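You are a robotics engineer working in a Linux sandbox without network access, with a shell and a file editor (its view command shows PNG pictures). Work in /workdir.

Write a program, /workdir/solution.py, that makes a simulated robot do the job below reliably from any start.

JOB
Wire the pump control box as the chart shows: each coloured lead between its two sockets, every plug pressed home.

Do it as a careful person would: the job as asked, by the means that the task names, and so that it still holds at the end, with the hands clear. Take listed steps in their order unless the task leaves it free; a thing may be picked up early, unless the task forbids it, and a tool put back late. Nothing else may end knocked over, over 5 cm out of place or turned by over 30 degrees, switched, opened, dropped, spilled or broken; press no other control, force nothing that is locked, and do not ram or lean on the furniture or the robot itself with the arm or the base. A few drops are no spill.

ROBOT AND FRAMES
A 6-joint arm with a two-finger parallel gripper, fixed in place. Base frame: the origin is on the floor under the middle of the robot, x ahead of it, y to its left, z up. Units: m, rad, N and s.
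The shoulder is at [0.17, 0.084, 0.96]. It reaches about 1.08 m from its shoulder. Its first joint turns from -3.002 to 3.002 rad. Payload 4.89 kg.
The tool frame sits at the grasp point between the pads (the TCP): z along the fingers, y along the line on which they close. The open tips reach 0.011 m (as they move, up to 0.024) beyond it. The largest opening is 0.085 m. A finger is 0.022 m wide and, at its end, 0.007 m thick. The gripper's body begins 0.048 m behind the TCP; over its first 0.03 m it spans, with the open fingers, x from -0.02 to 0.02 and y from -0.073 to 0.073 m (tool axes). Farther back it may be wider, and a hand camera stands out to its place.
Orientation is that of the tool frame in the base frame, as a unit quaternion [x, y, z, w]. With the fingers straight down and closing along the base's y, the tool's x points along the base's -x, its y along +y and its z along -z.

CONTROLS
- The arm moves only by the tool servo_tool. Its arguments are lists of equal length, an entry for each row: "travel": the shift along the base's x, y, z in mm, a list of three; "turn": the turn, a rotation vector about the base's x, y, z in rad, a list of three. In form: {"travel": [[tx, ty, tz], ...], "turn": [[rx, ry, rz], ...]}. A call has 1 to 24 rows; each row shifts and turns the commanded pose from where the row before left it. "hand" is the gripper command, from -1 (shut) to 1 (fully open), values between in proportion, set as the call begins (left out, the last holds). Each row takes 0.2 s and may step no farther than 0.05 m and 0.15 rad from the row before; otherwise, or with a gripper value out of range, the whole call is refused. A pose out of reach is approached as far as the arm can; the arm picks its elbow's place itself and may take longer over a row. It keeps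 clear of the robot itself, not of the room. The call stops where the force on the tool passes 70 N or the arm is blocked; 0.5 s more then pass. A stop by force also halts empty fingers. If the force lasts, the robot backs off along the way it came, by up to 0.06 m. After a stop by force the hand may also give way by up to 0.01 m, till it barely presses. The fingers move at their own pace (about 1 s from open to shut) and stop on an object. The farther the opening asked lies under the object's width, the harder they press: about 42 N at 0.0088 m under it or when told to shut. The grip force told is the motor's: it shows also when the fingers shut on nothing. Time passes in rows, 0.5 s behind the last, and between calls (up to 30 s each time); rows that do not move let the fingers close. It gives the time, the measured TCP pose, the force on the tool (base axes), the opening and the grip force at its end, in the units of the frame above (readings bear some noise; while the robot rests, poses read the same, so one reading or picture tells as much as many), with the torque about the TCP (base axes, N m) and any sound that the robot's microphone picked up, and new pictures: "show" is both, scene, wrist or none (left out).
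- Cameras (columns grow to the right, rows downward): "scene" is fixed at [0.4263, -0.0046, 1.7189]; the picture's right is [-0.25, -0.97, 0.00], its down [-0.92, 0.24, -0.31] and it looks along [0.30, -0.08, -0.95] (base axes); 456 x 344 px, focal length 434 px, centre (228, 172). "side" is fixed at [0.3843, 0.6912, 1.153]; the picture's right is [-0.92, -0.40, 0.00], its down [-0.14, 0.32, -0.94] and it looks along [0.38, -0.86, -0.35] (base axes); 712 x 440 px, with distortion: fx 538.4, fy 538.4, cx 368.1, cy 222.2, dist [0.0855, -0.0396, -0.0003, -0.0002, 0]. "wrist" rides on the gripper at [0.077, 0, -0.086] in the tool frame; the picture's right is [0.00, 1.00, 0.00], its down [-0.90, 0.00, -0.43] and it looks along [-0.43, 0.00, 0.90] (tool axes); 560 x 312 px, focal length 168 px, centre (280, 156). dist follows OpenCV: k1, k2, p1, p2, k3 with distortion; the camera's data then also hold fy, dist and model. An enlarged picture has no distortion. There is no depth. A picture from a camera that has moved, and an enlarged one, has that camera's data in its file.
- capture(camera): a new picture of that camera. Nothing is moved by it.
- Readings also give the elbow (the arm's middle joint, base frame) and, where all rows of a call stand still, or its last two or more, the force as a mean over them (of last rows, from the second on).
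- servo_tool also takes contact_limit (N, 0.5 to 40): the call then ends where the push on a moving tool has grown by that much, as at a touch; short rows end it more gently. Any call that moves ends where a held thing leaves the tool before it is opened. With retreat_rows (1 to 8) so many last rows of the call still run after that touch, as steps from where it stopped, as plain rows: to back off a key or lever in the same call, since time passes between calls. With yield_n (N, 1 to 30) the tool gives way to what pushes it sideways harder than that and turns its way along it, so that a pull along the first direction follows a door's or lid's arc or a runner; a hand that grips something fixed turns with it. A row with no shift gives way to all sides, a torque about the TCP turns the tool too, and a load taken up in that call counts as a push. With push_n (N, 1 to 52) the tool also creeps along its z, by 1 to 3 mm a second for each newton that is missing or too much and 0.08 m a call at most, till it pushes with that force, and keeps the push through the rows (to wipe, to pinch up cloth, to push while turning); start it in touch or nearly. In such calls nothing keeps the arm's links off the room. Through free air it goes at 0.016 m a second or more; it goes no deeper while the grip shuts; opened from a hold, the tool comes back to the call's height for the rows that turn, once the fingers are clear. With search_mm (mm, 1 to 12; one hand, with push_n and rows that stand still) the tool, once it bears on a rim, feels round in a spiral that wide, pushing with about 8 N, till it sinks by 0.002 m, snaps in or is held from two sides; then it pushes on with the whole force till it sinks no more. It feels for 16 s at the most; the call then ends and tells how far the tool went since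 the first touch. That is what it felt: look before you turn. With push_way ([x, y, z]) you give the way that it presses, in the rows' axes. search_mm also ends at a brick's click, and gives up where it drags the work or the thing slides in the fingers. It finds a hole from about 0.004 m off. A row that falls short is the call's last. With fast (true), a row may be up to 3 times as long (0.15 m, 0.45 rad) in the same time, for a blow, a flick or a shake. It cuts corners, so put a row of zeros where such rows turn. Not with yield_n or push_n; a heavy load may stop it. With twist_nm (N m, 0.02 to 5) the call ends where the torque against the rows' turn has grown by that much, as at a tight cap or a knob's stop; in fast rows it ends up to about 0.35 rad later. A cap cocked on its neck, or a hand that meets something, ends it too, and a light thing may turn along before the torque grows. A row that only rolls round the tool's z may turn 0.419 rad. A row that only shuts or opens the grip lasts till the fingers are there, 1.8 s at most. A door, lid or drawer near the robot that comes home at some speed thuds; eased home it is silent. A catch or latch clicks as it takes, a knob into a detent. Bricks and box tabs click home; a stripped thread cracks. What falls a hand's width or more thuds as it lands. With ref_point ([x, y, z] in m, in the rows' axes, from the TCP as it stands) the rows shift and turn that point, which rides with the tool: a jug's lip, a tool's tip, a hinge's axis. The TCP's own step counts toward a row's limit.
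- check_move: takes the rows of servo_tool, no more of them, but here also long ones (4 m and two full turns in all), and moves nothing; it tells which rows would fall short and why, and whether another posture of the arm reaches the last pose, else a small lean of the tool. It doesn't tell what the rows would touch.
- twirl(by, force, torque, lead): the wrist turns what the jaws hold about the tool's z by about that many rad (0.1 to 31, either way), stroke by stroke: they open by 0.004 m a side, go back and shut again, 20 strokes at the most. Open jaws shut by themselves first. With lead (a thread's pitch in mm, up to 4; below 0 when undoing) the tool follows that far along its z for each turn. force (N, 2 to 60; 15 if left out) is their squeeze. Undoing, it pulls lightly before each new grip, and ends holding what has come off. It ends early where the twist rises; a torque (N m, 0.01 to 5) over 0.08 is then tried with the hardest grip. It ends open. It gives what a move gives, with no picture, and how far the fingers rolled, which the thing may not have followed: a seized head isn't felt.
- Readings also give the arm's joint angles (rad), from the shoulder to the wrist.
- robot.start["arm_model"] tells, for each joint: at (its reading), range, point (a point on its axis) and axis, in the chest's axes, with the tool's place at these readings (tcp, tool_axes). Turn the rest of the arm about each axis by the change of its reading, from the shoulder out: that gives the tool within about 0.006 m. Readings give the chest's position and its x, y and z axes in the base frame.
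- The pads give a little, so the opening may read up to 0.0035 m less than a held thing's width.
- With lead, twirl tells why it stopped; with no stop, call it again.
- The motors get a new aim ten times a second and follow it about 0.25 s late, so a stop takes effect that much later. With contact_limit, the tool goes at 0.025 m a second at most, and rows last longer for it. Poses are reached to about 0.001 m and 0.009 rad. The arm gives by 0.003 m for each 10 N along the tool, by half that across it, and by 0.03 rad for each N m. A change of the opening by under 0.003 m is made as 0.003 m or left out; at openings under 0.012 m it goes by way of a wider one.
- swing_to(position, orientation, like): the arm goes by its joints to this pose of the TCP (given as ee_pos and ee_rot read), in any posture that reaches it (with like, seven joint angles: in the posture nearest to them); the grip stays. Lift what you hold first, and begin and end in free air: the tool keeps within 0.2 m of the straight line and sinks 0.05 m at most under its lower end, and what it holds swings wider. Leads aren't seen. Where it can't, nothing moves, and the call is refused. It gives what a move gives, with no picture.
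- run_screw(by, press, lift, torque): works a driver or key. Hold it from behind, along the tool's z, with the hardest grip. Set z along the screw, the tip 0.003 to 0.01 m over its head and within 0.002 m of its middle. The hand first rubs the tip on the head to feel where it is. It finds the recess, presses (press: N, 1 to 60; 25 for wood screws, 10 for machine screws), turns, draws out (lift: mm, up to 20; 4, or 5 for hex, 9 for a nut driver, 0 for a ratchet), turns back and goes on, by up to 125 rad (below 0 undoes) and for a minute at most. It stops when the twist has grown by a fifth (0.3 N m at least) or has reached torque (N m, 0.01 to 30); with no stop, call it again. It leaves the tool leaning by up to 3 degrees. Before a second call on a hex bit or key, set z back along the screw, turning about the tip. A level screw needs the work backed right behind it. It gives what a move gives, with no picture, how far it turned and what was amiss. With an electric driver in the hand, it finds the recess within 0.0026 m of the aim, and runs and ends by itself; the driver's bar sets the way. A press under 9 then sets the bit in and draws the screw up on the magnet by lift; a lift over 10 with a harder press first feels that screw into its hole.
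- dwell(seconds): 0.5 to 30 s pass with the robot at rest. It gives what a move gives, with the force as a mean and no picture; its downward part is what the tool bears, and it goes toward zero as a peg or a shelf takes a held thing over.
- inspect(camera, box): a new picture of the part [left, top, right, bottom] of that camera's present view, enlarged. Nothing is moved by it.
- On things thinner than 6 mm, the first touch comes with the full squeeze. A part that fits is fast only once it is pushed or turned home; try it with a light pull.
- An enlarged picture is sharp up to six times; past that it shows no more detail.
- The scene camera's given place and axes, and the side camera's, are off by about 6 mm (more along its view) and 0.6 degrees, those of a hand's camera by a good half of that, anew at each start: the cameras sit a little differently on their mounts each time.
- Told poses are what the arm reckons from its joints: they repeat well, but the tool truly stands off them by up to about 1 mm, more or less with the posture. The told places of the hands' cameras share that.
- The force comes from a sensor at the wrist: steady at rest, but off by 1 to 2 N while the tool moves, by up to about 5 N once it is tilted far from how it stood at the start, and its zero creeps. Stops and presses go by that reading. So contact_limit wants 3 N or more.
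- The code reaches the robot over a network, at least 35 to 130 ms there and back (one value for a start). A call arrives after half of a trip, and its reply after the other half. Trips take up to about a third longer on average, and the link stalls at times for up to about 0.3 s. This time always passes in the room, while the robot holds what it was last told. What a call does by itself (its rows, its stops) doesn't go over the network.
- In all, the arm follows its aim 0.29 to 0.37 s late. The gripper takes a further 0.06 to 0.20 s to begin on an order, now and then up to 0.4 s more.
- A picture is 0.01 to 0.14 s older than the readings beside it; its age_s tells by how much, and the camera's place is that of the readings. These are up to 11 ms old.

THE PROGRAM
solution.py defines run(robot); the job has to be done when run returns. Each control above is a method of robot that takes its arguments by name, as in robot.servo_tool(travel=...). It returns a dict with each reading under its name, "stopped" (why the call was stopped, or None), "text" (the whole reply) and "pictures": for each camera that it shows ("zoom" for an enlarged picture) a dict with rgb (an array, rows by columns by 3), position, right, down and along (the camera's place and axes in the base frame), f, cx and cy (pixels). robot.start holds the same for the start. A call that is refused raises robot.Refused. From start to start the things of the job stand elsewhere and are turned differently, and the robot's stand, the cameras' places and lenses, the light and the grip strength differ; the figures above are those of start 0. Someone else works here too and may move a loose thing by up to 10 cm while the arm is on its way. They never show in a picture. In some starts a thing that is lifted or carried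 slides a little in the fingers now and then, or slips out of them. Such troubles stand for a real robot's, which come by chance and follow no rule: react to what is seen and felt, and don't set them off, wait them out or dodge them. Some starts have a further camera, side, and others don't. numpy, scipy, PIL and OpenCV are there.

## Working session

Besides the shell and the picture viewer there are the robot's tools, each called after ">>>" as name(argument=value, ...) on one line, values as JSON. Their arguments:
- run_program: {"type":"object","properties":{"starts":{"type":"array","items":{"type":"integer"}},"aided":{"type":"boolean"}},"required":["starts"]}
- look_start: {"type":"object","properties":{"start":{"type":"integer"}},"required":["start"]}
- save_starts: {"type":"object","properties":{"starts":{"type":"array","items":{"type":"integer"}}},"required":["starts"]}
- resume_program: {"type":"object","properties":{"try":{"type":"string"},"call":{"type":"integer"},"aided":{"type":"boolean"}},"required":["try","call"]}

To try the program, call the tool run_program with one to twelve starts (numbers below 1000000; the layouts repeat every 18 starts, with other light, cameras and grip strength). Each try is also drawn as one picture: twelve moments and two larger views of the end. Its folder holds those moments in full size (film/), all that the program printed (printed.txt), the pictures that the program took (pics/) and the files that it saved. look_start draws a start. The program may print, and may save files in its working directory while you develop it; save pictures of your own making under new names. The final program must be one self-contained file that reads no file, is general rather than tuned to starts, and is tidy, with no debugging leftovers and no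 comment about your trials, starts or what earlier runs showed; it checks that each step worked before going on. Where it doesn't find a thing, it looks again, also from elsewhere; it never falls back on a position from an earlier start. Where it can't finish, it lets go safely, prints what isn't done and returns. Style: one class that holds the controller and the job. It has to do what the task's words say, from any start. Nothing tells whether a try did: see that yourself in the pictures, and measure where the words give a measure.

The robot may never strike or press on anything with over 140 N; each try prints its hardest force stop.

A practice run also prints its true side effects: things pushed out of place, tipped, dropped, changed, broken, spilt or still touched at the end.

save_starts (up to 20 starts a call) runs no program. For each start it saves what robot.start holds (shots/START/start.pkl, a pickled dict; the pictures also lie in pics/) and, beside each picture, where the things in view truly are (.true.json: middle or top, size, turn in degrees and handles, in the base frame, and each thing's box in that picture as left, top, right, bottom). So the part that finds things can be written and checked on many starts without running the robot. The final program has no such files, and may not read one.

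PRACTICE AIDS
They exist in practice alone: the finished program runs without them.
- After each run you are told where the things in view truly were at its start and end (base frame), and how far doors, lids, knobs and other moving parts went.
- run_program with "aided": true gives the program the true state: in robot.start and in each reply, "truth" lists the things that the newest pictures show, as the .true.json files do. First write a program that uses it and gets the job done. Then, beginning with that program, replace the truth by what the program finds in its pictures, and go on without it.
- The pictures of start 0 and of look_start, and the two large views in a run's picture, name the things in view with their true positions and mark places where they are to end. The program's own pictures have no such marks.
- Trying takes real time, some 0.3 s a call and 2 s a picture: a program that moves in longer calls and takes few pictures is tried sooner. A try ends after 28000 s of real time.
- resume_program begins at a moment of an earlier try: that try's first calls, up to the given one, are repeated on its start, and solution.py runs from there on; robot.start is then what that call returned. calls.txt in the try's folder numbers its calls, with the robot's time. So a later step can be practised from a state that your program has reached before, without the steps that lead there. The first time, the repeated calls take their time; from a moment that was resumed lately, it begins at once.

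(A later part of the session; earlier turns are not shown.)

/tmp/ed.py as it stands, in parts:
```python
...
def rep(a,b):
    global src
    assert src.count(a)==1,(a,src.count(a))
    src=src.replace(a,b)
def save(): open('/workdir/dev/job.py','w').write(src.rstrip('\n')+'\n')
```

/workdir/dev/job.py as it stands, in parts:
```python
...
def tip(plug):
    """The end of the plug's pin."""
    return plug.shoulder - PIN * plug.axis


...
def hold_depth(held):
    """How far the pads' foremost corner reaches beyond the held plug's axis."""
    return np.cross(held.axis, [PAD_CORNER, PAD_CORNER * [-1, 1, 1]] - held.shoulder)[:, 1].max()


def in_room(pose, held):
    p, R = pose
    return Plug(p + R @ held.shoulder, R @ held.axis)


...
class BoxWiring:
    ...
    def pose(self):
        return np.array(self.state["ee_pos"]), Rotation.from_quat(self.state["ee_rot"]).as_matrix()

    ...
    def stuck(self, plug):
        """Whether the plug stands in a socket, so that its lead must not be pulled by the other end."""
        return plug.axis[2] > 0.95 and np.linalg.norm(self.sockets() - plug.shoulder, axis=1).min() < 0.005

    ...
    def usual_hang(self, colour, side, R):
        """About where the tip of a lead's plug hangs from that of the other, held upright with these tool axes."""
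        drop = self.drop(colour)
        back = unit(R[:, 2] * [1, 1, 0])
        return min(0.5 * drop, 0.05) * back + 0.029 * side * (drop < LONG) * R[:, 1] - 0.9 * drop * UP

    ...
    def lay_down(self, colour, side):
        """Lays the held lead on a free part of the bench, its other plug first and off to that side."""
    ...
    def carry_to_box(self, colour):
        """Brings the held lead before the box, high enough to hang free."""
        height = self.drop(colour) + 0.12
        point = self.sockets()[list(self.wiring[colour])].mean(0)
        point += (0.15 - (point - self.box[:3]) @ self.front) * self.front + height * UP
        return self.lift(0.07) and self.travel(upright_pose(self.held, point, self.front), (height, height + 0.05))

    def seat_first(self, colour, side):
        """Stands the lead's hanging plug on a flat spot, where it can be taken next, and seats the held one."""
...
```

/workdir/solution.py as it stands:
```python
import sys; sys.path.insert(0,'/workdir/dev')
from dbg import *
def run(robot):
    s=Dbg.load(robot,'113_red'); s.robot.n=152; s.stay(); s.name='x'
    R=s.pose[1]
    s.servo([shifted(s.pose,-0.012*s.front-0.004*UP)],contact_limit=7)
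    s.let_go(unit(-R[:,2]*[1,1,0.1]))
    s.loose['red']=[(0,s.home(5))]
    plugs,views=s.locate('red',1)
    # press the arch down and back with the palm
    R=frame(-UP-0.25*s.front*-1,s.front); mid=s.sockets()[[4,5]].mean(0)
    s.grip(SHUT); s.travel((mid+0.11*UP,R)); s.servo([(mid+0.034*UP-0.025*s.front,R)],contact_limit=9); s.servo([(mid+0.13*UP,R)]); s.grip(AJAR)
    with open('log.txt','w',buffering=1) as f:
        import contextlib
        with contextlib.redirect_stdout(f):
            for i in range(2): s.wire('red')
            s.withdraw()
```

```bash
cd /workdir; sed -n 960,1432p dev/job.py
```

```text
                    break
        self.loose[colour] = best or self.loose[colour]
        plugs = [plug for _, plug in best]
        self.neighbours = np.vstack([self.leads_beside(colour, plugs, shown_in), self.own_cable(colour, plugs)])
        return plugs, shown_in

    def leads_beside(self, colour, plugs, views):
        """Balls on other leads that lie so near the plugs that the fingers could catch them."""
        patch = block_of_points((-0.03, -0.03, CABLE), (0.03, 0.03, RADIUS), 0.002)
        points = np.vstack([patch[:0]] + [patch + [*middle(plug)[:2], self.bench] for plug in plugs])
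        others = [other for other in self.loose if other not in (colour, "black")]
        found = [lead_points([self.colour_view(view, other) for view in views], points) for other in others]
        return balls_at(np.vstack([patch[:0]] + found), CABLE)

    def own_cable(self, colour, plugs):
        """Balls on the cable from the lead's seated plug to its loose one, shrunk by as much as it safely gives way."""
        ends = product(self.seated.intersection(self.wiring[colour]), plugs)
        return np.vstack([NO_BALLS] + [cable_balls(self.home(socket), plug) for socket, plug in ends]) - [0, 0, 0, 0.01]

    def cable_pieces(self, colour, point):
        """Straight pieces of the lead's cable round the point, each standing in for a plug, the highest first."""
        views = [self.colour_view(self.look_from(point, turn, elevation, 0.1), colour)
                 for turn, elevation in ((-45, 55), (0, 79), (45, 55))]
        around = block_of_points((-0.13, -0.13, CABLE), (0.13, 0.13, 0.13), 0.002) + [*point[:2], self.bench]
        points = lead_points(views, around)
        pieces = straight_pieces(points[self.distance_to_fixtures(points) > 0])
        pieces = sorted(pieces, key=lambda piece: -piece[0][2])[:16]
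        return [Plug(centre - 0.014 * sign * way, sign * way) for centre, way in pieces for sign in (1, -1)]

    def partner(self, colour):
        """The lead's other plug as it hangs from the held one, or None."""
        held, drop = middle(in_room(self.pose, self.held)), self.drop(colour)

        def in_reach(points):
            aside, below = np.linalg.norm((points - held)[..., :2], axis=-1), (held - points)[..., 2]
            return (aside < 0.06 + 0.25 * drop) & (below > 0.5 * drop - 0.01) & (below < 1.3 * drop + 0.03)

        around = held + block_of_points((-0.14, -0.14, -0.4), (0.14, 0.14, 0.02), 0.004)
        for half in (0.09, 0.2):
            self.let_hang()
            view = self.colour_view(self.picture(held - drop * UP - 0.03 * self.front, half), colour)
            beside = np.linalg.norm(np.cross(unit(around - view["eye"]), held - view["eye"]), axis=1) > 0.012
            for _, guess in find_plugs([view], around[beside & in_reach(around)], HANGING)[:3]:
                close = self.colour_view(self.picture(middle(guess), 0.03), colour)
                sight = middle(guess) - close["eye"]
                ray = block_of_points((-0.04, -0.04, 0.6), (0.041, 0.041, 1.4), 0.016) * np.linalg.norm(sight)
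                for score, plug in find_plugs([close], close["eye"] + ray @ frame(sight, UP).T, HANGING)[:1]:
                    if score > SURE and plug.axis[2] > 0.85 and in_reach(middle(plug)):
                        return plug
        return None

    def rise(self, views, colour, socket):
        """In each view that tells, how far the colour's plug stands out: 0 if home, infinite if the socket is open."""
        point, rises = self.sockets()[socket], []
        allowed = 0.003 if socket in self.latched else 0.0013
        for view in views:
            view = self.colour_view(view, colour)
            plug = fit_plug([view], Plug(point, UP), IN_SOCKET)
            if score_of([view], plug) > 0.55:
                rise = plug.shoulder[2] - point[2]
                out = rise > allowed or (socket not in self.pressed_again and shows_gap(view, point))
                rises.append(max(rise, 0.001) if out else 0)
            elif find_ring(view, point, 0.002) is not None:
                rises.append(np.inf)
        return rises

    # Planning

    def drop(self, colour):
        """About how far a lead's plug hangs below the held one; a lead is the longer the wider its span."""
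        a, b = LAYOUT[list(self.wiring[colour])]
        return 1.25 * np.linalg.norm(a - b) - 0.04

    def usual_hang(self, colour, side, R):
        """About where the tip of a lead's plug hangs from that of the other, held upright with these tool axes."""
        drop = self.drop(colour)
        back = unit(R[:, 2] * [1, 1, 0])
        return min(0.5 * drop, 0.05) * back + 0.029 * side * (drop < LONG) * R[:, 1] - 0.9 * drop * UP

    def grasps(self, plug, pitches, depths=(0.0057,), radius=RADIUS):
        """The clear ways to take the plug, each with its cost."""
        others = [plug_balls(other) for found in self.loose.values() for score, other in found[:2]
                  if score > SURE and np.linalg.norm(middle(other) - middle(plug)) > 0.01]
        others, cables = np.vstack([NO_BALLS] + others), np.vstack([self.arches(), self.neighbours])
        top = frame(plug.axis, UP + 0.001 * self.front)[:, 0]
        for pitch, depth, turn in product(pitches, depths, range(-180, 180, 10)):
            grasp = Grasp(plug, spin(plug.axis * np.radians(turn)) @ top, pitch, depth, radius)
            poses = [shifted(grasp_pose(grasp), back * way_off(grasp.side)) for back in (0, 0.01, 0.025, 0.045)]
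            slack = min(self.slack(poses[0]), self.slack(poses[-1]))
            if slack < 0:
                continue
            balls = np.vstack([self.body(pose, AJAR) for pose in poses]
                              + [self.body(poses[0], opening) for opening in (AJAR / 2 + radius, 2 * radius)])
            if (balls[:, 2] - balls[:, 3]).min() < self.bench - 0.0005:
                continue
            room, to_cables = min(self.clearance(balls), self.gap(balls, others)), self.gap(balls, cables)
            if room > 0.0008 and (to_cables > 0 or self.brush_cables):
                cost = abs(pitch - pitches[0]) / 20 + (depths[0] - depth) / 0.002
                cost += shortfall(room, 0.006) + shortfall(slack, 0.02) + 2 * shortfall(to_cables, 0.012)
                yield cost + 2 * self.times_tried(poses[0][0], 0.004), grasp

    def times_tried(self, points, within):
        """How many earlier attempts with this lead were made so near each point."""
        return sum(np.linalg.norm(points - tried, axis=-1) < within for tried in self.tried)

    def insertions(self, socket, held):
        """The clear ways to seat the held plug in the socket: cost, the hand's lean and the tool's axes."""
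        arches = self.arches()
        for turn in range(-105, 106, 15):
            lean = self.round_from_front(turn)
            pose = upright_pose(held, self.sockets()[socket], lean)
            slack = min(self.slack(pose), self.slack(shifted(pose, 0.1 * UP)))
            balls = np.vstack([self.body(shifted(pose, back * way_off(lean)), AJAR) for back in (0, 0.02, 0.04)])
            room = self.gap(balls, self.standing_plugs())
            if slack > 0.005 and room > 0.002 and self.clearance(balls) > 0.001:
                cost = abs(turn) / 150 + shortfall(room, 0.008) + shortfall(slack, 0.04)
                yield cost + 2 * shortfall(self.gap(balls, arches), 0.012), lean, pose[1]

    def standing_room(self, long):
        """Spots to stand a hanging plug on, and their cost: on the blocks or, for a long lead, before the box."""
        spots = plane_grid(self.box[:3], self.box_axes, (0.21, 0.27), 0.003).reshape(-1, 3)
        if long:
            spots = spots[::3] - BOX_HEIGHT * UP
            margin = ((spots - self.box[:3]) @ self.front + PARTS[11, 0] - 0.02) / 2
            taken = np.mean([~self.bare(spots + 0.04 * way) for way in LYING.axes[::3]], 0)
        else:
            u, v, _ = ((spots - self.box[:3]) @ self.box_axes).T[..., None]
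            front, back, right, left, _ = PARTS[:5].T
            margin, taken = np.minimum(np.minimum(u - front, back - u), np.minimum(v - right, left - v)).max(1), 0
        spots, cost = spots[margin > 0.008], (6 * shortfall(margin, 0.022) + 12 * taken)[margin > 0.008]
        things = np.vstack([self.arches(), self.standing_plugs()])
        if len(things):
            fingers = spots + 0.012 * self.front
            cost += 8 * shortfall(np.linalg.norm(fingers[:, None, :2] - things[:, :2], axis=-1).min(1), 0.05)
        return spots, cost + 3 * self.times_tried(spots, 0.02)

    def first_endings(self, held, colour, hang):
        """Cost, socket, lean and the spot for the partner, whose tip hangs so from the held one's in tool axes."""
        pair, drop = self.wiring[colour], self.drop(colour)
        long = drop > LONG
        rest = (SPREAD + np.linalg.norm(LAYOUT[pair[0]] - LAYOUT[pair[1]])) / 2
        spots, room = self.standing_room(long)
        for socket, target in (pair, pair[::-1]):
            offsets = (spots - self.sockets()[socket]) * [1, 1, 0]
            apart = np.linalg.norm(offsets, axis=1)
            to_go = np.linalg.norm(spots - self.sockets()[target], axis=1)
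            usual = room + to_go / (0.06 if long else 0.03) + 8 * shortfall(apart, SPREAD)
            for cost, lean, R in self.insertions(socket, held):
                if long:
                    sideways = np.maximum(0, abs(offsets @ self.box_axes[:, 1]) - 0.065)
                    strain = np.hypot(apart - 0.11 - 0.15 * drop, 2 * sideways) / 0.03
                else:
                    strain = np.linalg.norm(offsets - rest * unit(R @ hang * [1, 1, 0]), axis=1) / 0.03
                costs = usual + strain ** 2 + 6 * np.maximum(0, unit(offsets) @ lean + 0.3 * long)
                yield cost + 0.5 * costs.min(), socket, lean, spots[np.argmin(costs)]

    def second_endings(self, held, socket, first):
        """Cost and lean for a lead's second plug; a far stretched cable is kept off the fingers."""
        span = self.sockets()[first] - self.sockets()[socket]
        for cost, lean, _ in self.insertions(socket, held):
            yield cost + (1 + unit(span) @ lean) * (np.linalg.norm(span) / 0.2) ** 2, lean

    def choose_grasp(self, colour, plugs):
        """The best grasp that lets a plug be seated straight away, or None."""
        options, endings = [], {}
        socket, first = sorted(self.wiring[colour], key=self.seated.__contains__)
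        for plug in plugs:
            for cost, grasp in self.grasps(plug, (35, 45, 25, 60, 75) if first in self.seated else (35, 45, 25)):
                hand, held = partner_side(grasp, plugs), in_hand(grasp_pose(grasp), plug)
                kind = grasp.pitch, hand
                if kind not in endings and first in self.seated:
                    endings[kind] = list(self.second_endings(held, socket, first))
                elif kind not in endings:
                    endings[kind] = [(end[0], end[2]) for end in self.first_endings(held, colour, (-0.5, hand, 0.4))]
                options += [(cost + ending + twist(grasp, lean), grasp) for ending, lean in endings[kind]]
        return cheapest(options)

    def places(self, drop):
        """Plugs laid flat on bare bench where the lead has room and can be taken well, each with its cost."""
        now = in_room(self.pose, self.held)
        spots = plane_grid(self.box[:3] + (RADIUS - BOX_HEIGHT) * UP, self.box_axes, (0.2, 0.46), 0.02).reshape(-1, 3)
        footprint = block_of_points((-0.02, -0.05, 0), (0.11 + 0.3 * drop, 0.051, 0.001), 0.01)
        for axis in LYING.axes[::2]:
            points = spots[:, None] + footprint @ frame(UP, axis).T - RADIUS * UP
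            taken = 1 - self.bare(points.reshape(-1, 3)).reshape(len(spots), -1).mean(1)
            for spot, share in zip(spots[taken < 0.2], taken[taken < 0.2]):
                plug = Plug(spot, axis)
                poses = grasp_pose(Grasp(plug, UP, 35, 0.0057, RADIUS)), laid_pose(self.held, plug)
                if all(self.slack(shifted(pose, 0.05 * UP)) > 0.04 and self.wrist_room(pose) > 0.012
                       and self.clearance(self.body(pose, AJAR)) > 0.012 for pose in poses):
                    effort = np.linalg.norm(spot - now.shoulder) / 0.2 + 0.5 * (1 - axis @ now.axis)
                    yield 40 * share + effort + self.times_tried(spot, 0.05), plug

    # Handling

    def holds(self):
        return self.held_radius * 2 - 0.0035 < self.state["opening"] < self.held_radius * 2 + 0.0025

    def take(self, colour, grasp, views):
        """Grips the plug, if a last look finds it still there."""
        pose, way = grasp_pose(grasp), way_off(grasp.side)
        if self.travel(shifted(pose, 0.035 * way)):
            self.grip(AJAR)
            view = self.colour_view(self.picture(middle(grasp.plug), 0.03), colour)
            plug = self.settle(views + [view], grasp.plug)
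            if score_of([view], plug) > 0.35 and self.close_on(grasp._replace(plug=plug)):
                return True
        self.tried += [pose[0], middle(grasp.plug)]
        return False

    def close_on(self, grasp):
        """Shuts the fingers on a plug or cable, less deeply where something beside it is in their way."""
        pose, self.held_radius = grasp_pose(grasp), grasp.radius
        if self.servo([shifted(pose, 0.01 * way_off(grasp.side))], contact_limit=7):
            self.servo([pose], contact_limit=7)
        while hold_depth(in_hand(self.pose, grasp.plug)) > 0.0012:
            self.held = in_hand(self.pose, grasp.plug)
            self.grip(SHUT)
            if self.holds():
                return True
            if self.state["opening"] < grasp.radius:
                break
            self.grip(AJAR)
            if not self.servo([shifted(self.pose, 0.0035 * grasp.side)], contact_limit=5):
                break
        self.let_go(grasp.side)
        return False

    def let_go(self, side):
        """Opens and backs off to that side; a cable that catches is stripped off along the fingers."""
        self.grip(AJAR)
        self.held = None
        for _ in range(3):
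            if self.servo([self.within_reach(shifted(self.pose, 0.045 * way_off(side)))], contact_limit=5):
                return
            back = self.pose[0] - 0.01 * way_off(side), self.pose[1]
            self.servo([back, shifted(back, -0.03 * back[1][:, 2])], contact_limit=5)

    def put_down(self):
        """Lowers what is still held till it rests on something, and lets go."""
        if self.holds():
            self.servo([shifted(self.pose, (self.bench - self.pose[0][2]) * UP)], contact_limit=4)
        self.let_go(unit(-self.pose[1][:, 2] * [1, 1, 0.1]))

    def lift(self, height):
        """Raises the hand, straight up at first; tells whether it still holds the lead."""
        way = [shifted(self.pose, 0.012 * UP), self.within_reach(shifted(self.pose, height * UP))]
        return self.servo(way) and self.holds()

    def lay_down(self, colour, side):
        """Lays the held lead on a free part of the bench, its other plug first and off to that side."""
        drop = self.drop(colour)
        plug = cheapest(self.places(drop)) if self.holds() else None
        if plug is not None and self.lift(0.08):
            pose = laid_pose(self.held, plug)
            above = shifted(pose, (drop + 0.07) * UP + (0.04 + 0.4 * drop) * plug.axis + 0.05 * side * pose[1][:, 1])
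            if self.travel(self.within_reach(above), drop + np.array([0.07, 0.13, 0.19])):
                self.servo([shifted(pose, 0.012 * UP)], 0.02)
                self.loose[colour] = [(1, plug)]
                self.tried.append(plug.shoulder)
        self.put_down()

    def fish_out(self, colour):
        """Lifts a lead gently by its cable and lays it on the bench; tells whether there was a clear way to."""
        point = ([middle(plug) for _, plug in self.loose[colour]] + [self.box[:3]])[0]
        pieces = self.cable_pieces(colour, point)
        grasp = cheapest(option for piece in pieces for option in self.grasps(piece, (90, 60), (0.005, 0.002), CABLE))
        if grasp is None:
            return False
        self.tried.append(grasp_pose(grasp)[0])
        if self.travel(shifted(grasp_pose(grasp), 0.035 * way_off(grasp.side))):
            self.grip(AJAR)
            if not self.close_on(grasp):
                return True
            if self.servo([self.within_reach(shifted(self.pose, (self.drop(colour) + 0.05) * UP))], contact_limit=5):
                self.lay_down(colour, 0)
            else:
                self.put_down()
        return True

    def seat(self, socket, lean):
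        """Presses the held plug into the socket and lets go once it is heard to snap home; tells whether it did."""
        for along in (0, -0.004, 0.004):
            over = upright_pose(self.held, self.sockets()[socket] + along * lean + (PIN + 0.003) * UP, lean)
            self.servo([shifted(over, (self.pose[0] - over[0]) * UP), over], 0.015, contact_limit=8)
            if not self.holds():
                break
            in_hole = self.push_home(socket)
            if socket in self.latched:
                self.seated.add(socket)
                self.let_go(lean)
                return True
            self.servo([shifted(self.pose, (max(0, over[0][2] - self.pose[0][2]) + 0.004) * UP)])
            if in_hole:
                break
        return False

    def push_home(self, socket):
        """Pushes ever harder, hardest only on a plug that has begun to sink; tells whether it had."""
        self.press(socket, 8)
        touched = self.pose[0][2]
        self.press(socket, 22)
        sank = touched - self.pose[0][2] > 0.002
        if sank:
            self.press(socket, 30)
        self.ease_off()
        return sank

    def carry_to_box(self, colour):
        """Brings the held lead before the box, high enough to hang free."""
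        height = self.drop(colour) + 0.12
        point = self.sockets()[list(self.wiring[colour])].mean(0)
        point += (0.15 - (point - self.box[:3]) @ self.front) * self.front + height * UP
        return self.lift(0.07) and self.travel(upright_pose(self.held, point, self.front), (height, height + 0.05))

    def seat_first(self, colour, side):
        """Stands the lead's hanging plug on a flat spot, where it can be taken next, and seats the held one."""
        partner = self.partner(colour)
        if partner is None:
            hang = self.usual_hang(colour, side, self.pose[1])
        else:
            hang = tip(partner) - tip(in_room(self.pose, self.held))
        hang = hang @ self.pose[1]
        ending = cheapest((cost, rest) for cost, *rest in self.first_endings(self.held, colour, hang))
        if ending is None or not self.holds():
            return False
        socket, lean, spot = ending
        over = upright_pose(self.held, self.sockets()[socket] + (PIN + 0.006) * UP, lean)
        touching = upright_pose(self.held, spot - over[1] @ hang + PIN * UP, lean)
        if not self.travel(shifted(touching, (self.pose[0] - touching[0]) * UP), (0,)):
            return False
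        self.let_hang()
        self.tried.append(spot)
        self.loose[colour] = [(0, Plug(spot + PIN * UP, UP))]
        landing = shifted(touching, max(-0.01 if self.drop(colour) > LONG else -0.03, over[0][2] - touching[0][2]) * UP)
        return self.servo([landing], 0.015) and self.travel(over, (0,), 0.008) and self.seat(socket, lean)

    def seat_second(self, colour, grasp):
        """Seats the lead's second plug, or else puts it back where it was taken, for a better grip."""
        socket, first = sorted(self.wiring[colour], key=self.seated.__contains__)
        endings = self.second_endings(self.held, socket, first)
        lean = cheapest((cost + twist(grasp, lean), lean) for cost, lean in endings)
        if lean is not None and self.lift(0.014):
            lifted, heights = self.pose, (0, 0.05, 0.08)
            self.loose[colour] = [(0, self.home(socket))]
            over = upright_pose(self.held, self.sockets()[socket] + 0.022 * UP, lean)
            if self.travel(over, heights) and self.seat(socket, lean):
                return
            if self.holds() and self.travel(lifted, heights):
                self.loose[colour] = [(0, grasp.plug)]
        self.put_down()

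    # The job

    def advance(self, colour):
        """One step with a lead: seats a plug, or else lays the lead flat where that can be done."""
        seated = self.seated.intersection(self.wiring[colour])
        plugs, views = self.locate(colour, 2 - len(seated))
        plugs = [plug for plug in plugs if self.stuck(plug)] or plugs
        grasp = self.choose_grasp(colour, plugs)
        if seated:
            if grasp is None:
                self.free_socket(colour, seated.pop())
            elif self.take(colour, grasp, views):
                self.seat_second(colour, grasp)
            return
        steep = (option for plug in plugs for option in self.grasps(plug, (75, 90, 60, 105, 120), (0.0057, 0.002)))
        ready, grasp = grasp is not None, grasp or cheapest(steep)
        if grasp is None:
            self.brush_cables |= not self.fish_out(colour)
        elif self.take(colour, grasp, views):
            side = partner_side(grasp, plugs)
            self.vacate(colour)
            ready &= hold_depth(self.held) > 0.0035 and not self.stuck(grasp.plug)
            if not (ready and self.carry_to_box(colour) and self.seat_first(colour, side)):
                self.lay_down(colour, side)

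    def free_socket(self, colour, socket):
        """Counts the socket's plug as loose, so that it is sought there and taken anew."""
        self.seated.remove(socket)
        self.latched.discard(socket)
        self.loose[colour] = [(0, self.home(socket))]

    def press_again(self, colour, socket, rise, views):
        """Presses home a plug that stands out of its socket; for a slight gap, only if no cable is in the way."""
        self.free_socket(colour, socket)
        self.neighbours, self.brush_cables = NO_BALLS, rise > 0.002
        options = self.grasps(Plug(self.sockets()[socket] + rise * UP, UP), (35, 45))
        grasp = cheapest((cost + twist(grasp, self.front), grasp) for cost, grasp in options)
        if grasp is not None and self.take(colour, grasp, [self.colour_view(view, colour) for view in views]):
            for force in (8, 22, 30):
                self.press(socket, force)
            self.ease_off()
            self.let_go(grasp.side)
            self.pressed_again.add(socket)
        self.seated.add(socket)

    def check(self, colours, sights=((-25, 30), (25, 30))):
        """Looks whether the leads' plugs are home and sees to those that are not; tells whether all were."""
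        points = self.sockets() + 0.01 * UP
        centre = points[[socket for colour in colours for socket in self.wiring[colour]]].mean(0)
        views = {(colour, socket): [] for colour in colours for socket in self.wiring[colour] if socket in self.seated}
        for turn, elevation in sights:
            self.face(centre, turn, elevation)
            for colour, socket in views:
                views[colour, socket].append(self.picture(points[socket], 0.04))
        sound = True
        for colour, socket in views:
            rises = self.rise(views[colour, socket], colour, socket) or [np.inf]
            if median_low(rises) > 0:
                close = [self.look_from(self.sockets()[socket], turn, 48, 0.04) for turn in (-45, 10, 45)]
                rise = median_low(self.rise(close, colour, socket) or rises)
                if rise > 0.005:
                    self.free_socket(colour, socket)
                elif rise > 0:
                    self.press_again(colour, socket, rise, close)
                sound &= rise == 0
        if sound:
            self.latched.update(socket for _, socket in views)
        return sound

    def is_wired(self, colour):
        return self.seated.issuperset(self.wiring[colour])

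    def in_doubt(self, colour):
        return not self.latched.issuperset(self.seated.intersection(self.wiring[colour]))

    def wire(self, colour):
        """Works on a lead till both its plugs are seen to be home, for a limited number of steps."""
        self.tried, self.brush_cables = [], False
        for step in range(12):
            self.brush_cables |= step >= 7
            if not self.is_wired(colour):
                self.advance(colour)
            elif self.check([colour] + [other for other in self.wiring if other != colour and self.in_doubt(other)]):
                self.loose.pop(colour, None)
                return

    def work(self):
        """Wires the leads from the back of the box to its front, so that the hand has a free way to each."""
        self.find_box()
        self.read_chart()
        self.calibrate()
        self.survey()
        order = sorted(self.wiring, key=lambda colour: -LAYOUT[list(self.wiring[colour]), 0].sum())
        turns = [colour for colour in order for _ in range(3)]
        for _ in range(4):
            while due := [colour for colour in turns if not self.is_wired(colour)]:
                turns.remove(due[0])
                self.wire(due[0])
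            if self.check(order, ((30, 40), (0, 50), (-30, 40))) and len(self.seated) == len(SOCKETS):
                return
        empty = [name for socket, name in enumerate(SOCKETS) if socket not in self.seated]
        raise Unfinished("no plug is home in " + ", ".join(empty) if empty else "a plug is not quite home")

    def withdraw(self):
        """Lets go of anything held and takes the hand well clear of the box."""
        if self.held is not None:
            self.put_down()
        if self.box is not None:
            self.travel(self.within_reach(view_pose(self.box[:3], self.front, 55, 0.36)))

    def run(self):
        try:
            self.work()
            print("All leads are wired as the chart shows.")
        except (Unfinished, self.robot.Refused) as trouble:
            print(f"Not done: {trouble}.")
        self.withdraw()


def run(robot):
    BoxWiring(robot).run()
```

```bash
cd /workdir; cat /tmp/ed.py; sed -n 1,200p dev/dbg.py; cat dev/stub.py; cat dev/lg.sh
```

```text
import re
src=open('/workdir/dev/job.py').read()
def method(name,new):
    global src
    m=re.search(r'^    def %s\(.*?(?=^    def |^    @|^    # [A-Z]|^def |\Z)'%name,src,re.S|re.M)
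    assert m,name
    src=src[:m.start()]+(new.strip('\n')+'\n\n' if new.strip() else '')+src[m.end():]
def rep(a,b):
    global src
    assert src.count(a)==1,(a,src.count(a))
    src=src.replace(a,b)
def save(): open('/workdir/dev/job.py','w').write(src.rstrip('\n')+'\n')
import sys,pickle,time,os
sys.path.insert(0,'/workdir/dev')
from job import *
import job
NAMES=list(SOCKETS)
np.set_printoptions(precision=4,suppress=True,linewidth=200)
KEEP=('latched','mount','box','chart','white','wiring','seated','loose','held','overview','shoulder','upper_arm','forearm','wrist_offset','wrist_link','hand_length','roll_limit')
class Spy:
    """counts calls"""
    def __init__(s,r,n=0): s.r=r; s.n=n; s.start=r.start; s.Refused=r.Refused
    def __getattr__(s,k):
        f=getattr(s.r,k)
        def g(**kw):
            s.n+=1; s.last=f(**kw); return s.last
        return g
class Dbg(BoxWiring):
    def save(s,name):
        d={k:getattr(s,k) for k in KEEP}; d['overview']=[dict(v,rgb=v['rgb'].astype(np.uint8)) for v in s.overview]; d['n']=s.robot.n; d['start']={k:s.robot.start[k] for k in ('arm_model','pictures','chest position')}
        pickle.dump(d,open(f'/workdir/dev/states/{name}.pkl','wb')); print('==',name,'call',s.robot.n)
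    @classmethod
    def load(cls,robot,name):
        d=pickle.load(open(f'/workdir/dev/states/{name}.pkl','rb'))
        r=Spy(robot,d['n']); r.start={**robot.start,**d['start']}
        s=cls(r)
        for k in KEEP: setattr(s,k,d.get(k,getattr(s,k)))
        return s
    def loc(s,p): return ((np.asarray(p)-s.box[:3])@s.box_axes*1000).round(1)
    def rep(s,tag):
        l=dict(s.state); l['stopped']=l['stopped'] and ('TOUCH' if 'as much as' in l['stopped'] else l['stopped'])
        tip=s.loc(in_room(s.pose,s.held).shoulder) if s.held is not None else s.loc(s.pose[0])
        print(f"#{s.robot.n} {tag} t={l['clock']} at={tip} F={l['wrist_force']} T={l['wrist_torque']} open={l['opening']} stop={str(l['stopped'])[:70]}", [x for x in l['text'].split('\n') if not x.startswith(('clock','ee_','wrist_','opening','grip_','joint','elbow','chest','stopped'))])
    def pl(s,p): return '(%.0f %.0f %.0f|%.2f %.2f %.2f)'%(*s.loc(p.shoulder),*(p.axis@s.box_axes))
    def ang(s,v): return round(np.degrees(np.arctan2(-(v@s.box_axes)[1],-(v@s.box_axes)[0])))
    def look_at(s,c,point,*a):
        found,views=super().look_at(c,point,*a); print(f'#{s.robot.n} look',c,s.loc(point).round(),*a,[f'{sc:.2f} {s.pl(p)}' for sc,p in found]); return found,views
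    def survey(s):
        super().survey(); print(f'#{s.robot.n} survey',' '.join(c+':'+','.join(f'{sc:.2f}' for sc,p in f[:3]) for c,f in s.loose.items()))
    def take(s,c,g,v):
        r=super().take(c,g,v); print(f'#{s.robot.n}  take',r,s.loc(g.plug.shoulder).round(),g.pitch,s.ang(g.side),round(hold_depth(s.held)*1000,1) if r else '',s.state['opening']); return r
    def partner(s,c):
        h=super().partner(c); print(f'#{s.robot.n}  partner',h and (((tip(h)-tip(in_room(s.pose,s.held)))@s.box_axes*1000).round(),(h.axis@s.box_axes).round(2)),[s.loc(t['centre'])-s.loc(middle(h)) for t in s.robot.last.get('truth',[]) if h and t['name']==c+' plug']); return h
    def disturb(s): pass
    def fish_out(s,c):
        print(f'#{s.robot.n} FISH',c); r=super().fish_out(c); print(f'#{s.robot.n}  fished',r); return r
    def cable_pieces(s,*a):
        r=super().cable_pieces(*a); print('  pieces',len(r)//2,[tuple(int(x) for x in s.loc(middle(p))) for p in r[:8:2]]); return r
    def close_on(s,g):
        r=super().close_on(g)
        if g.radius!=RADIUS: print(f'#{s.robot.n}  cable',r,s.pl(g.plug),g.pitch,g.depth,s.state['opening'])
        return r
    def leads_beside(s,*a):
        r=super().leads_beside(*a)
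        if len(r): print('  beside',len(r),[round(s.gap(r,plug_balls(p))*1000) for p in a[1]])
        return r
    def seat(s,k,lean):
        s.disturb()
        print('  seat',NAMES[k],s.ang(lean),'spot',s.tried and s.loc(s.tried[-1])); return super().seat(k,lean)
    def lay_down(s,c,side):
        super().lay_down(c,side); print(f'#{s.robot.n}  laid',s.loose[c] and s.pl(s.loose[c][0][1]),side)
    def press(s,sock,f,**k):
        if sock in s.latched: return
        super().press(sock,f,**k); r=sock in s.latched; print(f'#{s.robot.n}  press' if f>10 or r else f'#{s.robot.n}  touch',f,k or '',s.state['clock'],s.loc(in_room(s.pose,s.held).shoulder),s.state['wrist_force'][2],[x.replace('the tool went since the first touch','went') for x in s.state['text'].split('\n') if x.startswith(('the tool','heard'))]); return r
    def servo(s,poses,*a,**k):
        f0=s.state['wrist_force'][2]; r=super().servo(poses,*a,**k); e=np.linalg.norm(s.pose[0]-poses[-1][0])*1000
        if not r or e>4 and f0<4 or 'heard' in s.state['text']: s.rep(f'   servo err {e:.1f}')
        return r
    def travel(s,*a,**k):
        r=super().travel(*a,**k)
        if not r: print(f'#{s.robot.n}   travel failed',s.loc(a[0][0]),s.slack(a[0]))
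        return r
    def wire(s,c):
        if s.is_wired(c): return
        s.save(f'{s.name}_{c}'); super().wire(c); print('DONE',c,s.is_wired(c),s.state['clock'])
    def rise(s,views,c,k):
        r=super().rise(views,c,k); s.homes.append(c[:3]+':'+'/'.join(f'{x*1000:.1f}' for x in r)); return r
    def check(s,cs,*a,**k):
        if len(cs)>1: s.save(f'{s.name}_check')
        s.homes=[]; r=super().check(cs,*a,**k); print(f'#{s.robot.n}','CHECK' if len(cs)>1 else ' rise',r,' '.join(s.homes)); return r
    def press_again(s,c,k,*a):
        print(f'#{s.robot.n} AGAIN',c,NAMES[k]); super().press_again(c,k,*a)
    def free_socket(s,c,k):
        if sys._getframe(1).f_code.co_name!='press_again': print(f'#{s.robot.n} FREE',c,NAMES[k])
        super().free_socket(c,k)
    def put_down(s):
        super().put_down(); s.rep('put down')
    def run(s):
        import io,contextlib
        class Tee(io.StringIO):
            pass
        f=open('log.txt','w',buffering=1)
        with contextlib.redirect_stdout(f): super().run()
        f.close(); L=open('log.txt').read().split('\n')
        print(f"looks {sum(' look ' in l for l in L)} surveys {sum(' survey ' in l for l in L)} presses {sum(' press ' in l for l in L)} laid {sum(' laid ' in l for l in L)} take-fails {sum('take False' in l for l in L)} no-partner {sum('partner None' in l for l in L)} freed {sum(' FREE ' in l for l in L)} again {sum(' AGAIN ' in l for l in L)} pops {sum('pop' in l for l in L)} servo {sum('servo err' in l for l in L)} travel {sum('travel failed' in l for l in L)}")
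        print(*[l[:16] if 'CHECK' in l else l for l in L if 'CHECK' in l or l.startswith(('All','Not'))])
    name=os.path.basename(os.getcwd())
    def picture(s,*a):
        v=super().picture(*a)
        d={k:v[k] for k in v if k not in('rgb','fingers')}; d['pose']=s.pose; d['opening']=s.state['opening']; d['held']=s.held
        pickle.dump(d,open(f'v{s.robot.n}.pkl','wb')); return v
def load_view(f,s,rng=0.27):
    import json
    c=json.load(open(f.replace('.png','.json'))); rgb=cv2.imread(f)[:,:,::-1].astype(np.float32)
    v={'rgb':rgb,'f':c['f'],'range':rng,'centre':np.array([c['cx'],c['cy']])-0.5,'told':(np.array(c['position']),np.column_stack([c[k] for k in('right','down','along')])),'fingers':np.zeros(rgb.shape[:2],bool)}
    return mounted(v,s.mount)
def offline(name):
    class R: start={}; Refused=Exception
    R.start=pickle.load(open('/workdir/shots/0/start.pkl','rb'))
    return Dbg.load(R,name)
def overlay(v,plugs,scale=3,half=0.035,showmap=False):
    c=project(v,middle(plugs[0])); h=half*v['f']/v['range']; k=150/h*scale/2
    M=np.array([[k,0,75*scale-k*c[0]],[0,k,75*scale-k*c[1]]])
    src=np.dstack([np.nan_to_num(v['map'],nan=.4)*255]*3) if showmap else v['rgb']
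    im=np.clip(cv2.warpAffine(src,M,(150*scale,150*scale),flags=cv2.INTER_CUBIC),0,255).astype(np.uint8)[:,:,::-1].copy()
    for p,col in zip(plugs,[(0,255,255),(255,0,255),(255,255,0)]*3):
        for q in np.vstack([outline_pixels(v,p.shoulder[None],p.axis[None],[0])[0,0],project(v,p.shoulder-PIN*p.axis)]): cv2.circle(im,tuple(np.int32(np.round(M@np.r_[q,1]))),1,col,-1)
    return im

def getview(run,k,s):
    import pk
    f=pk.table(run)[k]; d=os.path.dirname(f)+f'/../v{k}.pkl'
    v=load_view(f,s)
    if os.path.exists(d):
        v.update(pickle.load(open(d,'rb'))); p,R=v['pose']; v['fingers']=covered(v,*(p+finger_corners(v['opening'])@R.T))
    return v

def resume(robot,state,colours,check=False):
    import contextlib
    s=Dbg.load(robot,state); s.state=robot.start
    if 'clock' not in s.state: s.stay()
    with open('log.txt','w',buffering=1) as f, contextlib.redirect_stdout(f):
        for c in colours: s.wire(c)
        if check: s.check(list(s.wiring),((30, 40), (0, 50), (-30, 40)))
        s.withdraw()
    print('resumed',[(c,s.is_wired(c)) for c in colours])

class Askew(Dbg):
    """believes the plug to sit otherwise than it does"""
    phase=1
    errors=[(17,0),(0,3),(10,0),(24,0),(-10,0),(17,-2),(0,-4),(20,2),(-17,0),(14,0),(0,5),(8,2),(28,0),(17,0)]
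    def disturb(s):
        s.count=getattr(s,'count',0)+1
        if not s.errors or s.count%3!=s.phase: return
        t,d=s.errors[0]; s.errors=s.errors[1:]; h=s.held; a=spin([0,-np.radians(t),0])@h.axis
        s.held=Plug(middle(h)-BODY/2*a+np.cross([0,1,0],h.axis)*d/1000,a); print('  ASKEW',t,d)

class Drop(Dbg):
    """opens the fingers now and then on the way"""
    def __init__(s,r):
        super().__init__(r); s.rng=np.random.default_rng(int(s.name.split('start')[-1])); s.drops=0
    def servo(s,poses,*a,**k):
        caller=sys._getframe(1).f_code.co_name
        if s.held is not None and s.holds() and caller in('travel','lift') and s.drops<3 and s.rng.random()<0.045:
            s.drops+=1; rows=s.rows(poses); n=int(s.rng.integers(len(rows)))+1
            super().servo(rows[:n]); s.rep('  DROP '+caller); s.grip(0.02); s.grip(SHUT); s.state=dict(s.state,stopped='dropped'); return False
        return super().servo(poses,*a,**k)

class Crush(Dbg):
    """takes the second plug of some leads with the grasp that hits its cable most"""
    def __init__(s,r):
        super().__init__(r); n=int(s.name.split('start')[-1]); c=[('red','blue'),('black','purple'),('brown','orange'),('red','green')][n%4]; s.todo={k:2 for k in c}
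    def advance(s,c):
        seated=s.seated.intersection(s.wiring[c])
        if not seated or not s.todo.get(c): return super().advance(c)
        s.todo[c]-=1; first=seated.pop()
        plugs,views=s.locate(c,1); s.neighbours=NO_BALLS
        def gap(g): return s.gap(np.vstack([s.body(shifted(grasp_pose(g),b*way_off(g.side)),AJAR) for b in (0,0.02)]),cable_balls(s.home(first),g.plug))
        g=cheapest((gap(g)+0.002*x,g) for p in plugs for x,g in s.grasps(p,(35,25,45,60)))
        if g is None: return
        print('  CRUSH',c,g.pitch,s.ang(g.side),round(gap(g)*1000))
        if s.take(c,g,views): s.let_go(g.side)
import sys; sys.path.insert(0,'/workdir/dev')
from dbg import *
def run(robot):
    Dbg(Spy(robot)).run()
#!/bin/bash
# compact log
sed -E 's/array| T=\[[^]]*\]|heard: | \[\]$//g; s/ +/ /g; s/\[ /[/g; s/\. / /g; s/\.\]/]/g; s/survey.*/survey/' /workdir/runs/$1*/log.txt | grep -v "touch 8\|inhand" | cut -c1-${W:-140}
```

```bash
cd /workdir; cat > /tmp/e1.py <<'EOF'
exec(open('/tmp/ed.py').read())
rep('''    def seat_first(self, colour, side):
        """Stands the lead's hanging plug on a flat spot, where it can be taken next, and seats the held one."""
        partner = self.partner(colour)
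        if partner is None:
            hang = self.usual_hang(colour, side, self.pose[1])
        else:
            hang = tip(partner) - tip(in_room(self.pose, self.held))
''','''    def seat_first(self, colour, side, lay_flat):
        """Stands the lead's hanging plug on a flat spot, where it can be taken next, and seats the held one."""
        partner = self.partner(colour)
        if partner is not None:
            hang = tip(partner) - tip(in_room(self.pose, self.held))
        elif lay_flat:
            hang = self.usual_hang(colour, side, self.pose[1])
        else:
            return False
''')
rep('''            ready &= hold_depth(self.held) > 0.0035 and not self.stuck(grasp.plug)
            if not (ready and self.carry_to_box(colour) and self.seat_first(colour, side)):
                self.lay_down(colour, side)
''','''            ready &= hold_depth(self.held) > 0.0035
            if not (ready and self.carry_to_box(colour) and self.seat_first(colour, side, not self.stuck(grasp.plug))):
                self.lay_down(colour, side or 1)
''')
save()
EOF
python3 /tmp/e1.py; cat solution.py | head -3
```

```text
import sys; sys.path.insert(0,'/workdir/dev')
from dbg import *
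def run(robot):
```

>>> resume_program(try="042_start113", call=152)

```text
start 113: the program ran to its end; ended at 1196 s after 496 calls; force stops 0; side effects: none; picture: runs/047_start113/film.png
truly, at the start (base frame, m): brown lead middle [0.909, 0.302, 0.743]; brown plug middle [0.91, 0.239, 0.746], turned -18.0 degrees; brown plug middle [0.87, 0.252, 0.746], turned -18.0 degrees; red lead middle [0.778, 0.393, 0.743]; red plug middle [0.807, 0.337, 0.746], turned 8.0 degrees; red plug middle [0.766, 0.331, 0.746], turned 8.0 degrees; blue lead middle [0.738, 0.32, 0.743]; blue plug middle [0.777, 0.265, 0.746], turned 15.0 degrees; blue plug middle [0.737, 0.254, 0.746], turned 15.0 degrees; green lead middle [0.65, 0.44, 0.742]; green plug middle [0.629, 0.347, 0.746], turned -25.0 degrees; green plug middle [0.591, 0.364, 0.746], turned -25.0 degrees; black lead middle [0.969, -0.095, 0.743]; black plug middle [0.991, -0.035, 0.746], turned 0.0 degrees; black plug middle [0.949, -0.035, 0.746], turned 0.0 degrees; orange lead middle [0.877, -0.176, 0.743]
truly, at the end (base frame, m): brown lead middle [0.909, 0.302, 0.743]; brown plug middle [0.91, 0.239, 0.746], turned -18.0 degrees; brown plug middle [0.87, 0.252, 0.746], turned -18.0 degrees; red lead middle [0.814, 0.075, 0.848]; red plug middle [0.822, 0.104, 0.794], turned 115.0 degrees; red plug middle [0.823, 0.056, 0.794], turned 108.0 degrees; blue lead middle [0.738, 0.32, 0.743]; blue plug middle [0.777, 0.265, 0.746], turned 15.0 degrees; blue plug middle [0.737, 0.254, 0.746], turned 15.0 degrees; green lead middle [0.65, 0.44, 0.742]; green plug middle [0.63, 0.347, 0.746], turned -25.0 degrees; green plug middle [0.591, 0.364, 0.746], turned -25.0 degrees;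 black lead middle [0.83, -0.008, 0.853]; black plug middle [0.823, 0.018, 0.794], turned 66.0 degrees; black plug middle [0.828, -0.036, 0.794], turned 37.0 degrees; orange lead middle [0.877, -0.176, 0.743]
#159 look red [ 53. -24.  12.] (22, 13) ['0.86 (19 -27 5|0.97 0.13 0.21)']
```

```bash
cd /workdir; W=150 dev/lg.sh 047
```

```text
== x_red call 164
#168 look red [30 -25 7] (22, 13) ['0.83 (21 -26 6|0.97 0.14 0.18)']
#172 look red [30 -25 7] (62, 45) ['0.95 (22 -27 6|0.97 0.15 0.16)']
#172 FREE red switch OUT
#176 look red [53 24 12] (22, 13) ['1.00 (53 24 1|-0.01 0.04 1.00)']
#181 take True [53 24 1] 35 -80 6.3 0.0125
#182 servo err 0.6 t=327.5 at=[52.8 24.6 70.2] F=[-0.1, -1.0, -0.5] open=0.0125 stop=None ['pop']
#193 partner None
#197 servo err 24.3 t=359.4 at=[-179.9 -180.7 -34.2] F=[-1.1, 1.6, -0.1] open=0.012 stop=TOUCH
#199 put down t=363.2 at=[-179.9 -249.3 1.8] F=[-0.5, 1.7, -0.3] open=0.0247 stop=None
#199 laid (-180 -180 -36|0.00 -1.00 0.00) 1
#203 look red [-180 -192 -36] (70, 50) ['1.03 (-176 -195 -36|0.10 -1.00 0.00)', '1.02 (-206 -248 -36|0.94 0.33 0.00)']
 beside 14 [3, -1]
#208 take True [-206 -248 -36] 45 -70 5.6 0.0127
#214 partner None
 seat overload IN 0 spot [57 27 0]
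#221 press 22 410.8 [54.1 -24.5 0.6] 22.4 ['snap']
#230 look red [57 27 22] (22, 13)
#234 look red [57 27 22] (62, 45)
#243 survey
#247 look red [15 -51 6] (70, 55) ['0.60 (17 -38 -26|0.21 -0.69 0.69)']
#251 look red [15 -51 6] (38, 26)
#251 FREE red overload IN
#255 look red [53 -24 12] (22, 13) ['1.00 (54 -24 0|-0.02 0.00 1.00)']
#261 take True [54 -24 0] 35 -91 5.5 0.0127
#262 servo err 0.6 t=479.8 at=[53.2 -23.9 71.1] F=[-0.8, -1.7, -0.2] open=0.0127 stop=None ['pop']
#269 partner None
#273 servo err 24.5 t=507.8 at=[-179.7 -239.7 -35 ] F=[-0.8, -1.7, 0.0] open=0.0125 stop=TOUCH
#275 put down t=511.4 at=[-179.8 -169.8 2.1] F=[-1.0, -2.5, 0.0] open=0.0252 stop=None
#275 laid (-180 -240 -36|-0.00 1.00 0.00) 1
#279 look red [-180 -228 -36] (70, 50) ['1.00 (-178 -217 -36|-0.48 0.87 0.14)', '0.97 (-130 -165 -29|-0.45 0.84 -0.31)']
 beside 17 [63, 0]
#284 take True [-178 -217 -36] 35 67 5.5 0.012
#289 partner (([24., -44., -34]), ([-0.24, 0.38, 0.9 ]))
 seat switch OUT -30 spot [48 -27 0]
#296 press 22 556.2 [54.2 23 1.8] 23.0 ['snap']
#305 look red [48 -27 22] (22, 13) ['0.95 (31 -14 6|0.90 -0.24 0.38)']
#305 FREE red switch OUT
#309 look red [53 24 12] (22, 13) ['1.00 (54 24 0|-0.01 0.01 1.00)', '0.93 (31 -14 6|0.90 -0.24 0.36)']
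#314 take True [54 24 0] 35 -57 7.1 0.0127
#315 servo err 0.7 t=583.6 at=[53 24.7 70.1] F=[-0.8, -0.2, -0.2] open=0.0127 stop=None ['pop']
#323 partner (([34., -35., -34]), ([-0.04, 0.49, 0.87]))
 seat switch OUT -15 spot [69 -21 0]
#330 press 22 611.7 [53.7 23.1 -0.4] 22.1 ['snap']
#339 look red [69 -21 22] (22, 13) ['0.86 (59 -19 6|0.87 0.42 0.25)']
#346 take False [59 -19 6] 45 -10 0.0247
#350 look red [70 -14 9] (22, 13) ['0.92 (62 -45 14|0.44 0.84 -0.32)']
#350 FREE red switch OUT
#354 look red [53 24 12] (22, 13) ['0.96 (54 24 0|-0.05 0.03 1.00)', '0.83 (56 -38 15|0.80 0.44 -0.39)']
#359 take True [54 24 0] 35 9 5.4 0.0125
#360 servo err 0.5 t=663.2 at=[53.5 24.1 70.2] F=[-0.4, 0.2, -0.3] open=0.0125 stop=None ['pop']
#368 partner None
#372 servo err 26.3 t=690.1 at=[-179.5 139.9 -33 ] F=[-1.0, -1.4, 2.7] open=0.012 stop=TOUCH
#374 put down t=693.8 at=[-180.3 209.3 2.8] F=[-1.1, -1.8, 0.4] open=0.0252 stop=None
#374 laid (-180 140 -36|-0.00 1.00 0.00) 1
#378 look red [-180 152 -36] (70, 50) ['0.97 (-153 188 -36|-0.98 -0.19 0.00)', '0.91 (-183 145 -35|0.11 0.98 0.17)']
#382 servo err 2.9 t=712.1 at=[-181.3 172.7 -15.9] F=[-1.0, -1.6, 1.8] open=0.0247 stop=TOUCH
#383 take True [-183 145 -35] 35 37 3.0 0.0127
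#387 servo err 24.8 t=726.1 at=[40.6 280.6 -36.9] F=[-0.8, -0.8, 0.9] open=0.0125 stop=TOUCH
#389 put down t=729.9 at=[5.4 340.2 2.3] F=[-0.6, -1.6, 0.0] open=0.0252 stop=None
#389 laid (40 280 -36|-0.50 0.86 0.00) -1.0
DONE red False 729.9
== x_red call 389
#393 look red [34 290 -36] (70, 50) ['1.00 (31 294 -36|-0.57 0.80 0.17)']
#398 take True [31 294 -36] 35 171 5.4 0.0127
#410 partner None
 seat switch OUT -90 spot [48 -27 0]
#417 press 22 784.4 [54 24.1 11.2] 20.4
#424 press 22 793.6 [53.9 20.7 1.3] 21.6 ['snap']
#432 look red [48 -27 22] (22, 13) ['0.84 (70 -34 10|0.85 0.50 -0.20)']
#436 look red [48 -27 22] (62, 45) ['0.95 (75 -39 6|0.58 0.81 0.03)']
#436 FREE red switch OUT
#440 look red [53 24 12] (22, 13) ['0.99 (53 24 0|0.00 -0.02 1.00)']
#445 take True [53 24 0] 35 -70 5.9 0.0125
#446 servo err 0.5 t=828.4 at=[53 23.7 69.8] F=[-0.9, -1.9, -0.1] open=0.0125 stop=None ['pop']
#456 partner None
#460 servo err 24.6 t=857.7 at=[-180.3 -179.9 -34.1] F=[-0.8, 1.0, 1.2] open=0.012 stop=TOUCH
#462 put down t=861.4 at=[-181 -250.4 1.6] F=[-0.9, 1.1, -0.1] open=0.0247 stop=None
#462 laid (-180 -180 -36|0.00 -1.00 0.00) 1
#466 look red [-180 -192 -36] (70, 50) ['1.00 (-178 -202 -38|0.15 -0.88 0.46)']
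 beside 3 [16]
#471 take True [-178 -202 -38] 35 -42 6.1 0.0127
#482 partner None
 seat switch OUT -60 spot [69 -21 0]
#489 press 22 910.9 [54 23 -1.2] 22.0 ['snap']
#498 look red [69 -21 22] (22, 13)
#502 look red [69 -21 22] (62, 45)
#511 survey
#515 look red [107 47 -22] (70, 55)
#519 look red [107 47 -22] (38, 26)
#519 FREE red switch OUT
#523 look red [53 24 12] (22, 13) ['1.00 (53 24 0|0.00 -0.00 1.00)']
#529 take True [53 24 0] 35 1 5.7 0.0127
#530 servo err 0.6 t=975.6 at=[52.8 24 71 ] F=[0.2, -0.2, -0.9] open=0.0127 stop=None ['pop']
#541 partner None
#545 servo err 24.3 t=1006.1 at=[-180.8 -259.7 -34.7] F=[0.2, 1.0, 0.5] open=0.0125 stop=TOUCH
#547 put down t=1009.9 at=[-180.3 -329.9 1.7] F=[0.0, 1.6, -0.2] open=0.0252 stop=None
#547 laid (-180 -260 -36|0.00 -1.00 0.00) 1
#551 look red [-180 -272 -36] (70, 50) ['1.05 (-188 -342 -36|0.56 0.83 0.00)', '0.98 (-181 -263 -36|0.18 -0.96 0.23)']
#556 take True [-188 -342 -36] 35 -34 6.1 0.012
#562 partner None
 seat overload IN 0 spot [57 27 0]
#569 press 22 1057.6 [54.5 -24.3 10 ] 21.5
#576 press 22 1066.8 [59.3 -24.8 6.6] 21.0
#577 press 30 1069.1 [59.4 -25.1 5.8] 29.7
#585 servo err 24.1 t=1087.3 at=[60.5 -300.1 -34.8] F=[-0.2, 0.9, 1.1] open=0.012 stop=TOUCH
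#587 put down t=1091.1 at=[25.6 -360.2 1.1] F=[-0.1, 1.5, 0.5] open=0.0247 stop=None
#587 laid (60 -300 -36|-0.50 -0.87 0.00) 1.0
#591 look red [54 -310 -36] (70, 50) ['1.00 (41 -398 -37|-0.01 0.95 0.31)', '1.00 (59 -302 -32|-0.58 -0.79 -0.20)']
#596 take True [59 -302 -32] 45 53 5.8 0.0125
#602 partner None
 seat overload IN 0 spot [63 48 0]
#609 press 22 1140.9 [54.1 -24.5 0.7] 20.8 ['snap']
#618 look red [63 48 22] (22, 13) ['0.82 (106 -34 9|-0.94 0.00 0.33)']
#622 look red [63 48 22] (62, 45) ['0.90 (103 -32 9|-0.91 -0.20 0.36)']
#627 take True [103 -32 9] 45 -110 5.1 0.0125
 seat switch OUT 0 spot [63 48 0]
#632 press 22 1182.2 [53.9 23.2 0.1] 22.3 ['snap']
== x_check call 637
#647 CHECK True red:0.0/0.0 red:0.0/0.0 bla:0.0/0.0 bla:0.0/0.0
DONE red True 1193.1
```

```bash
cd /workdir; cp solution.py dev/crush113.py; cp dev/stub.py solution.py
```

```text
(no output)
```

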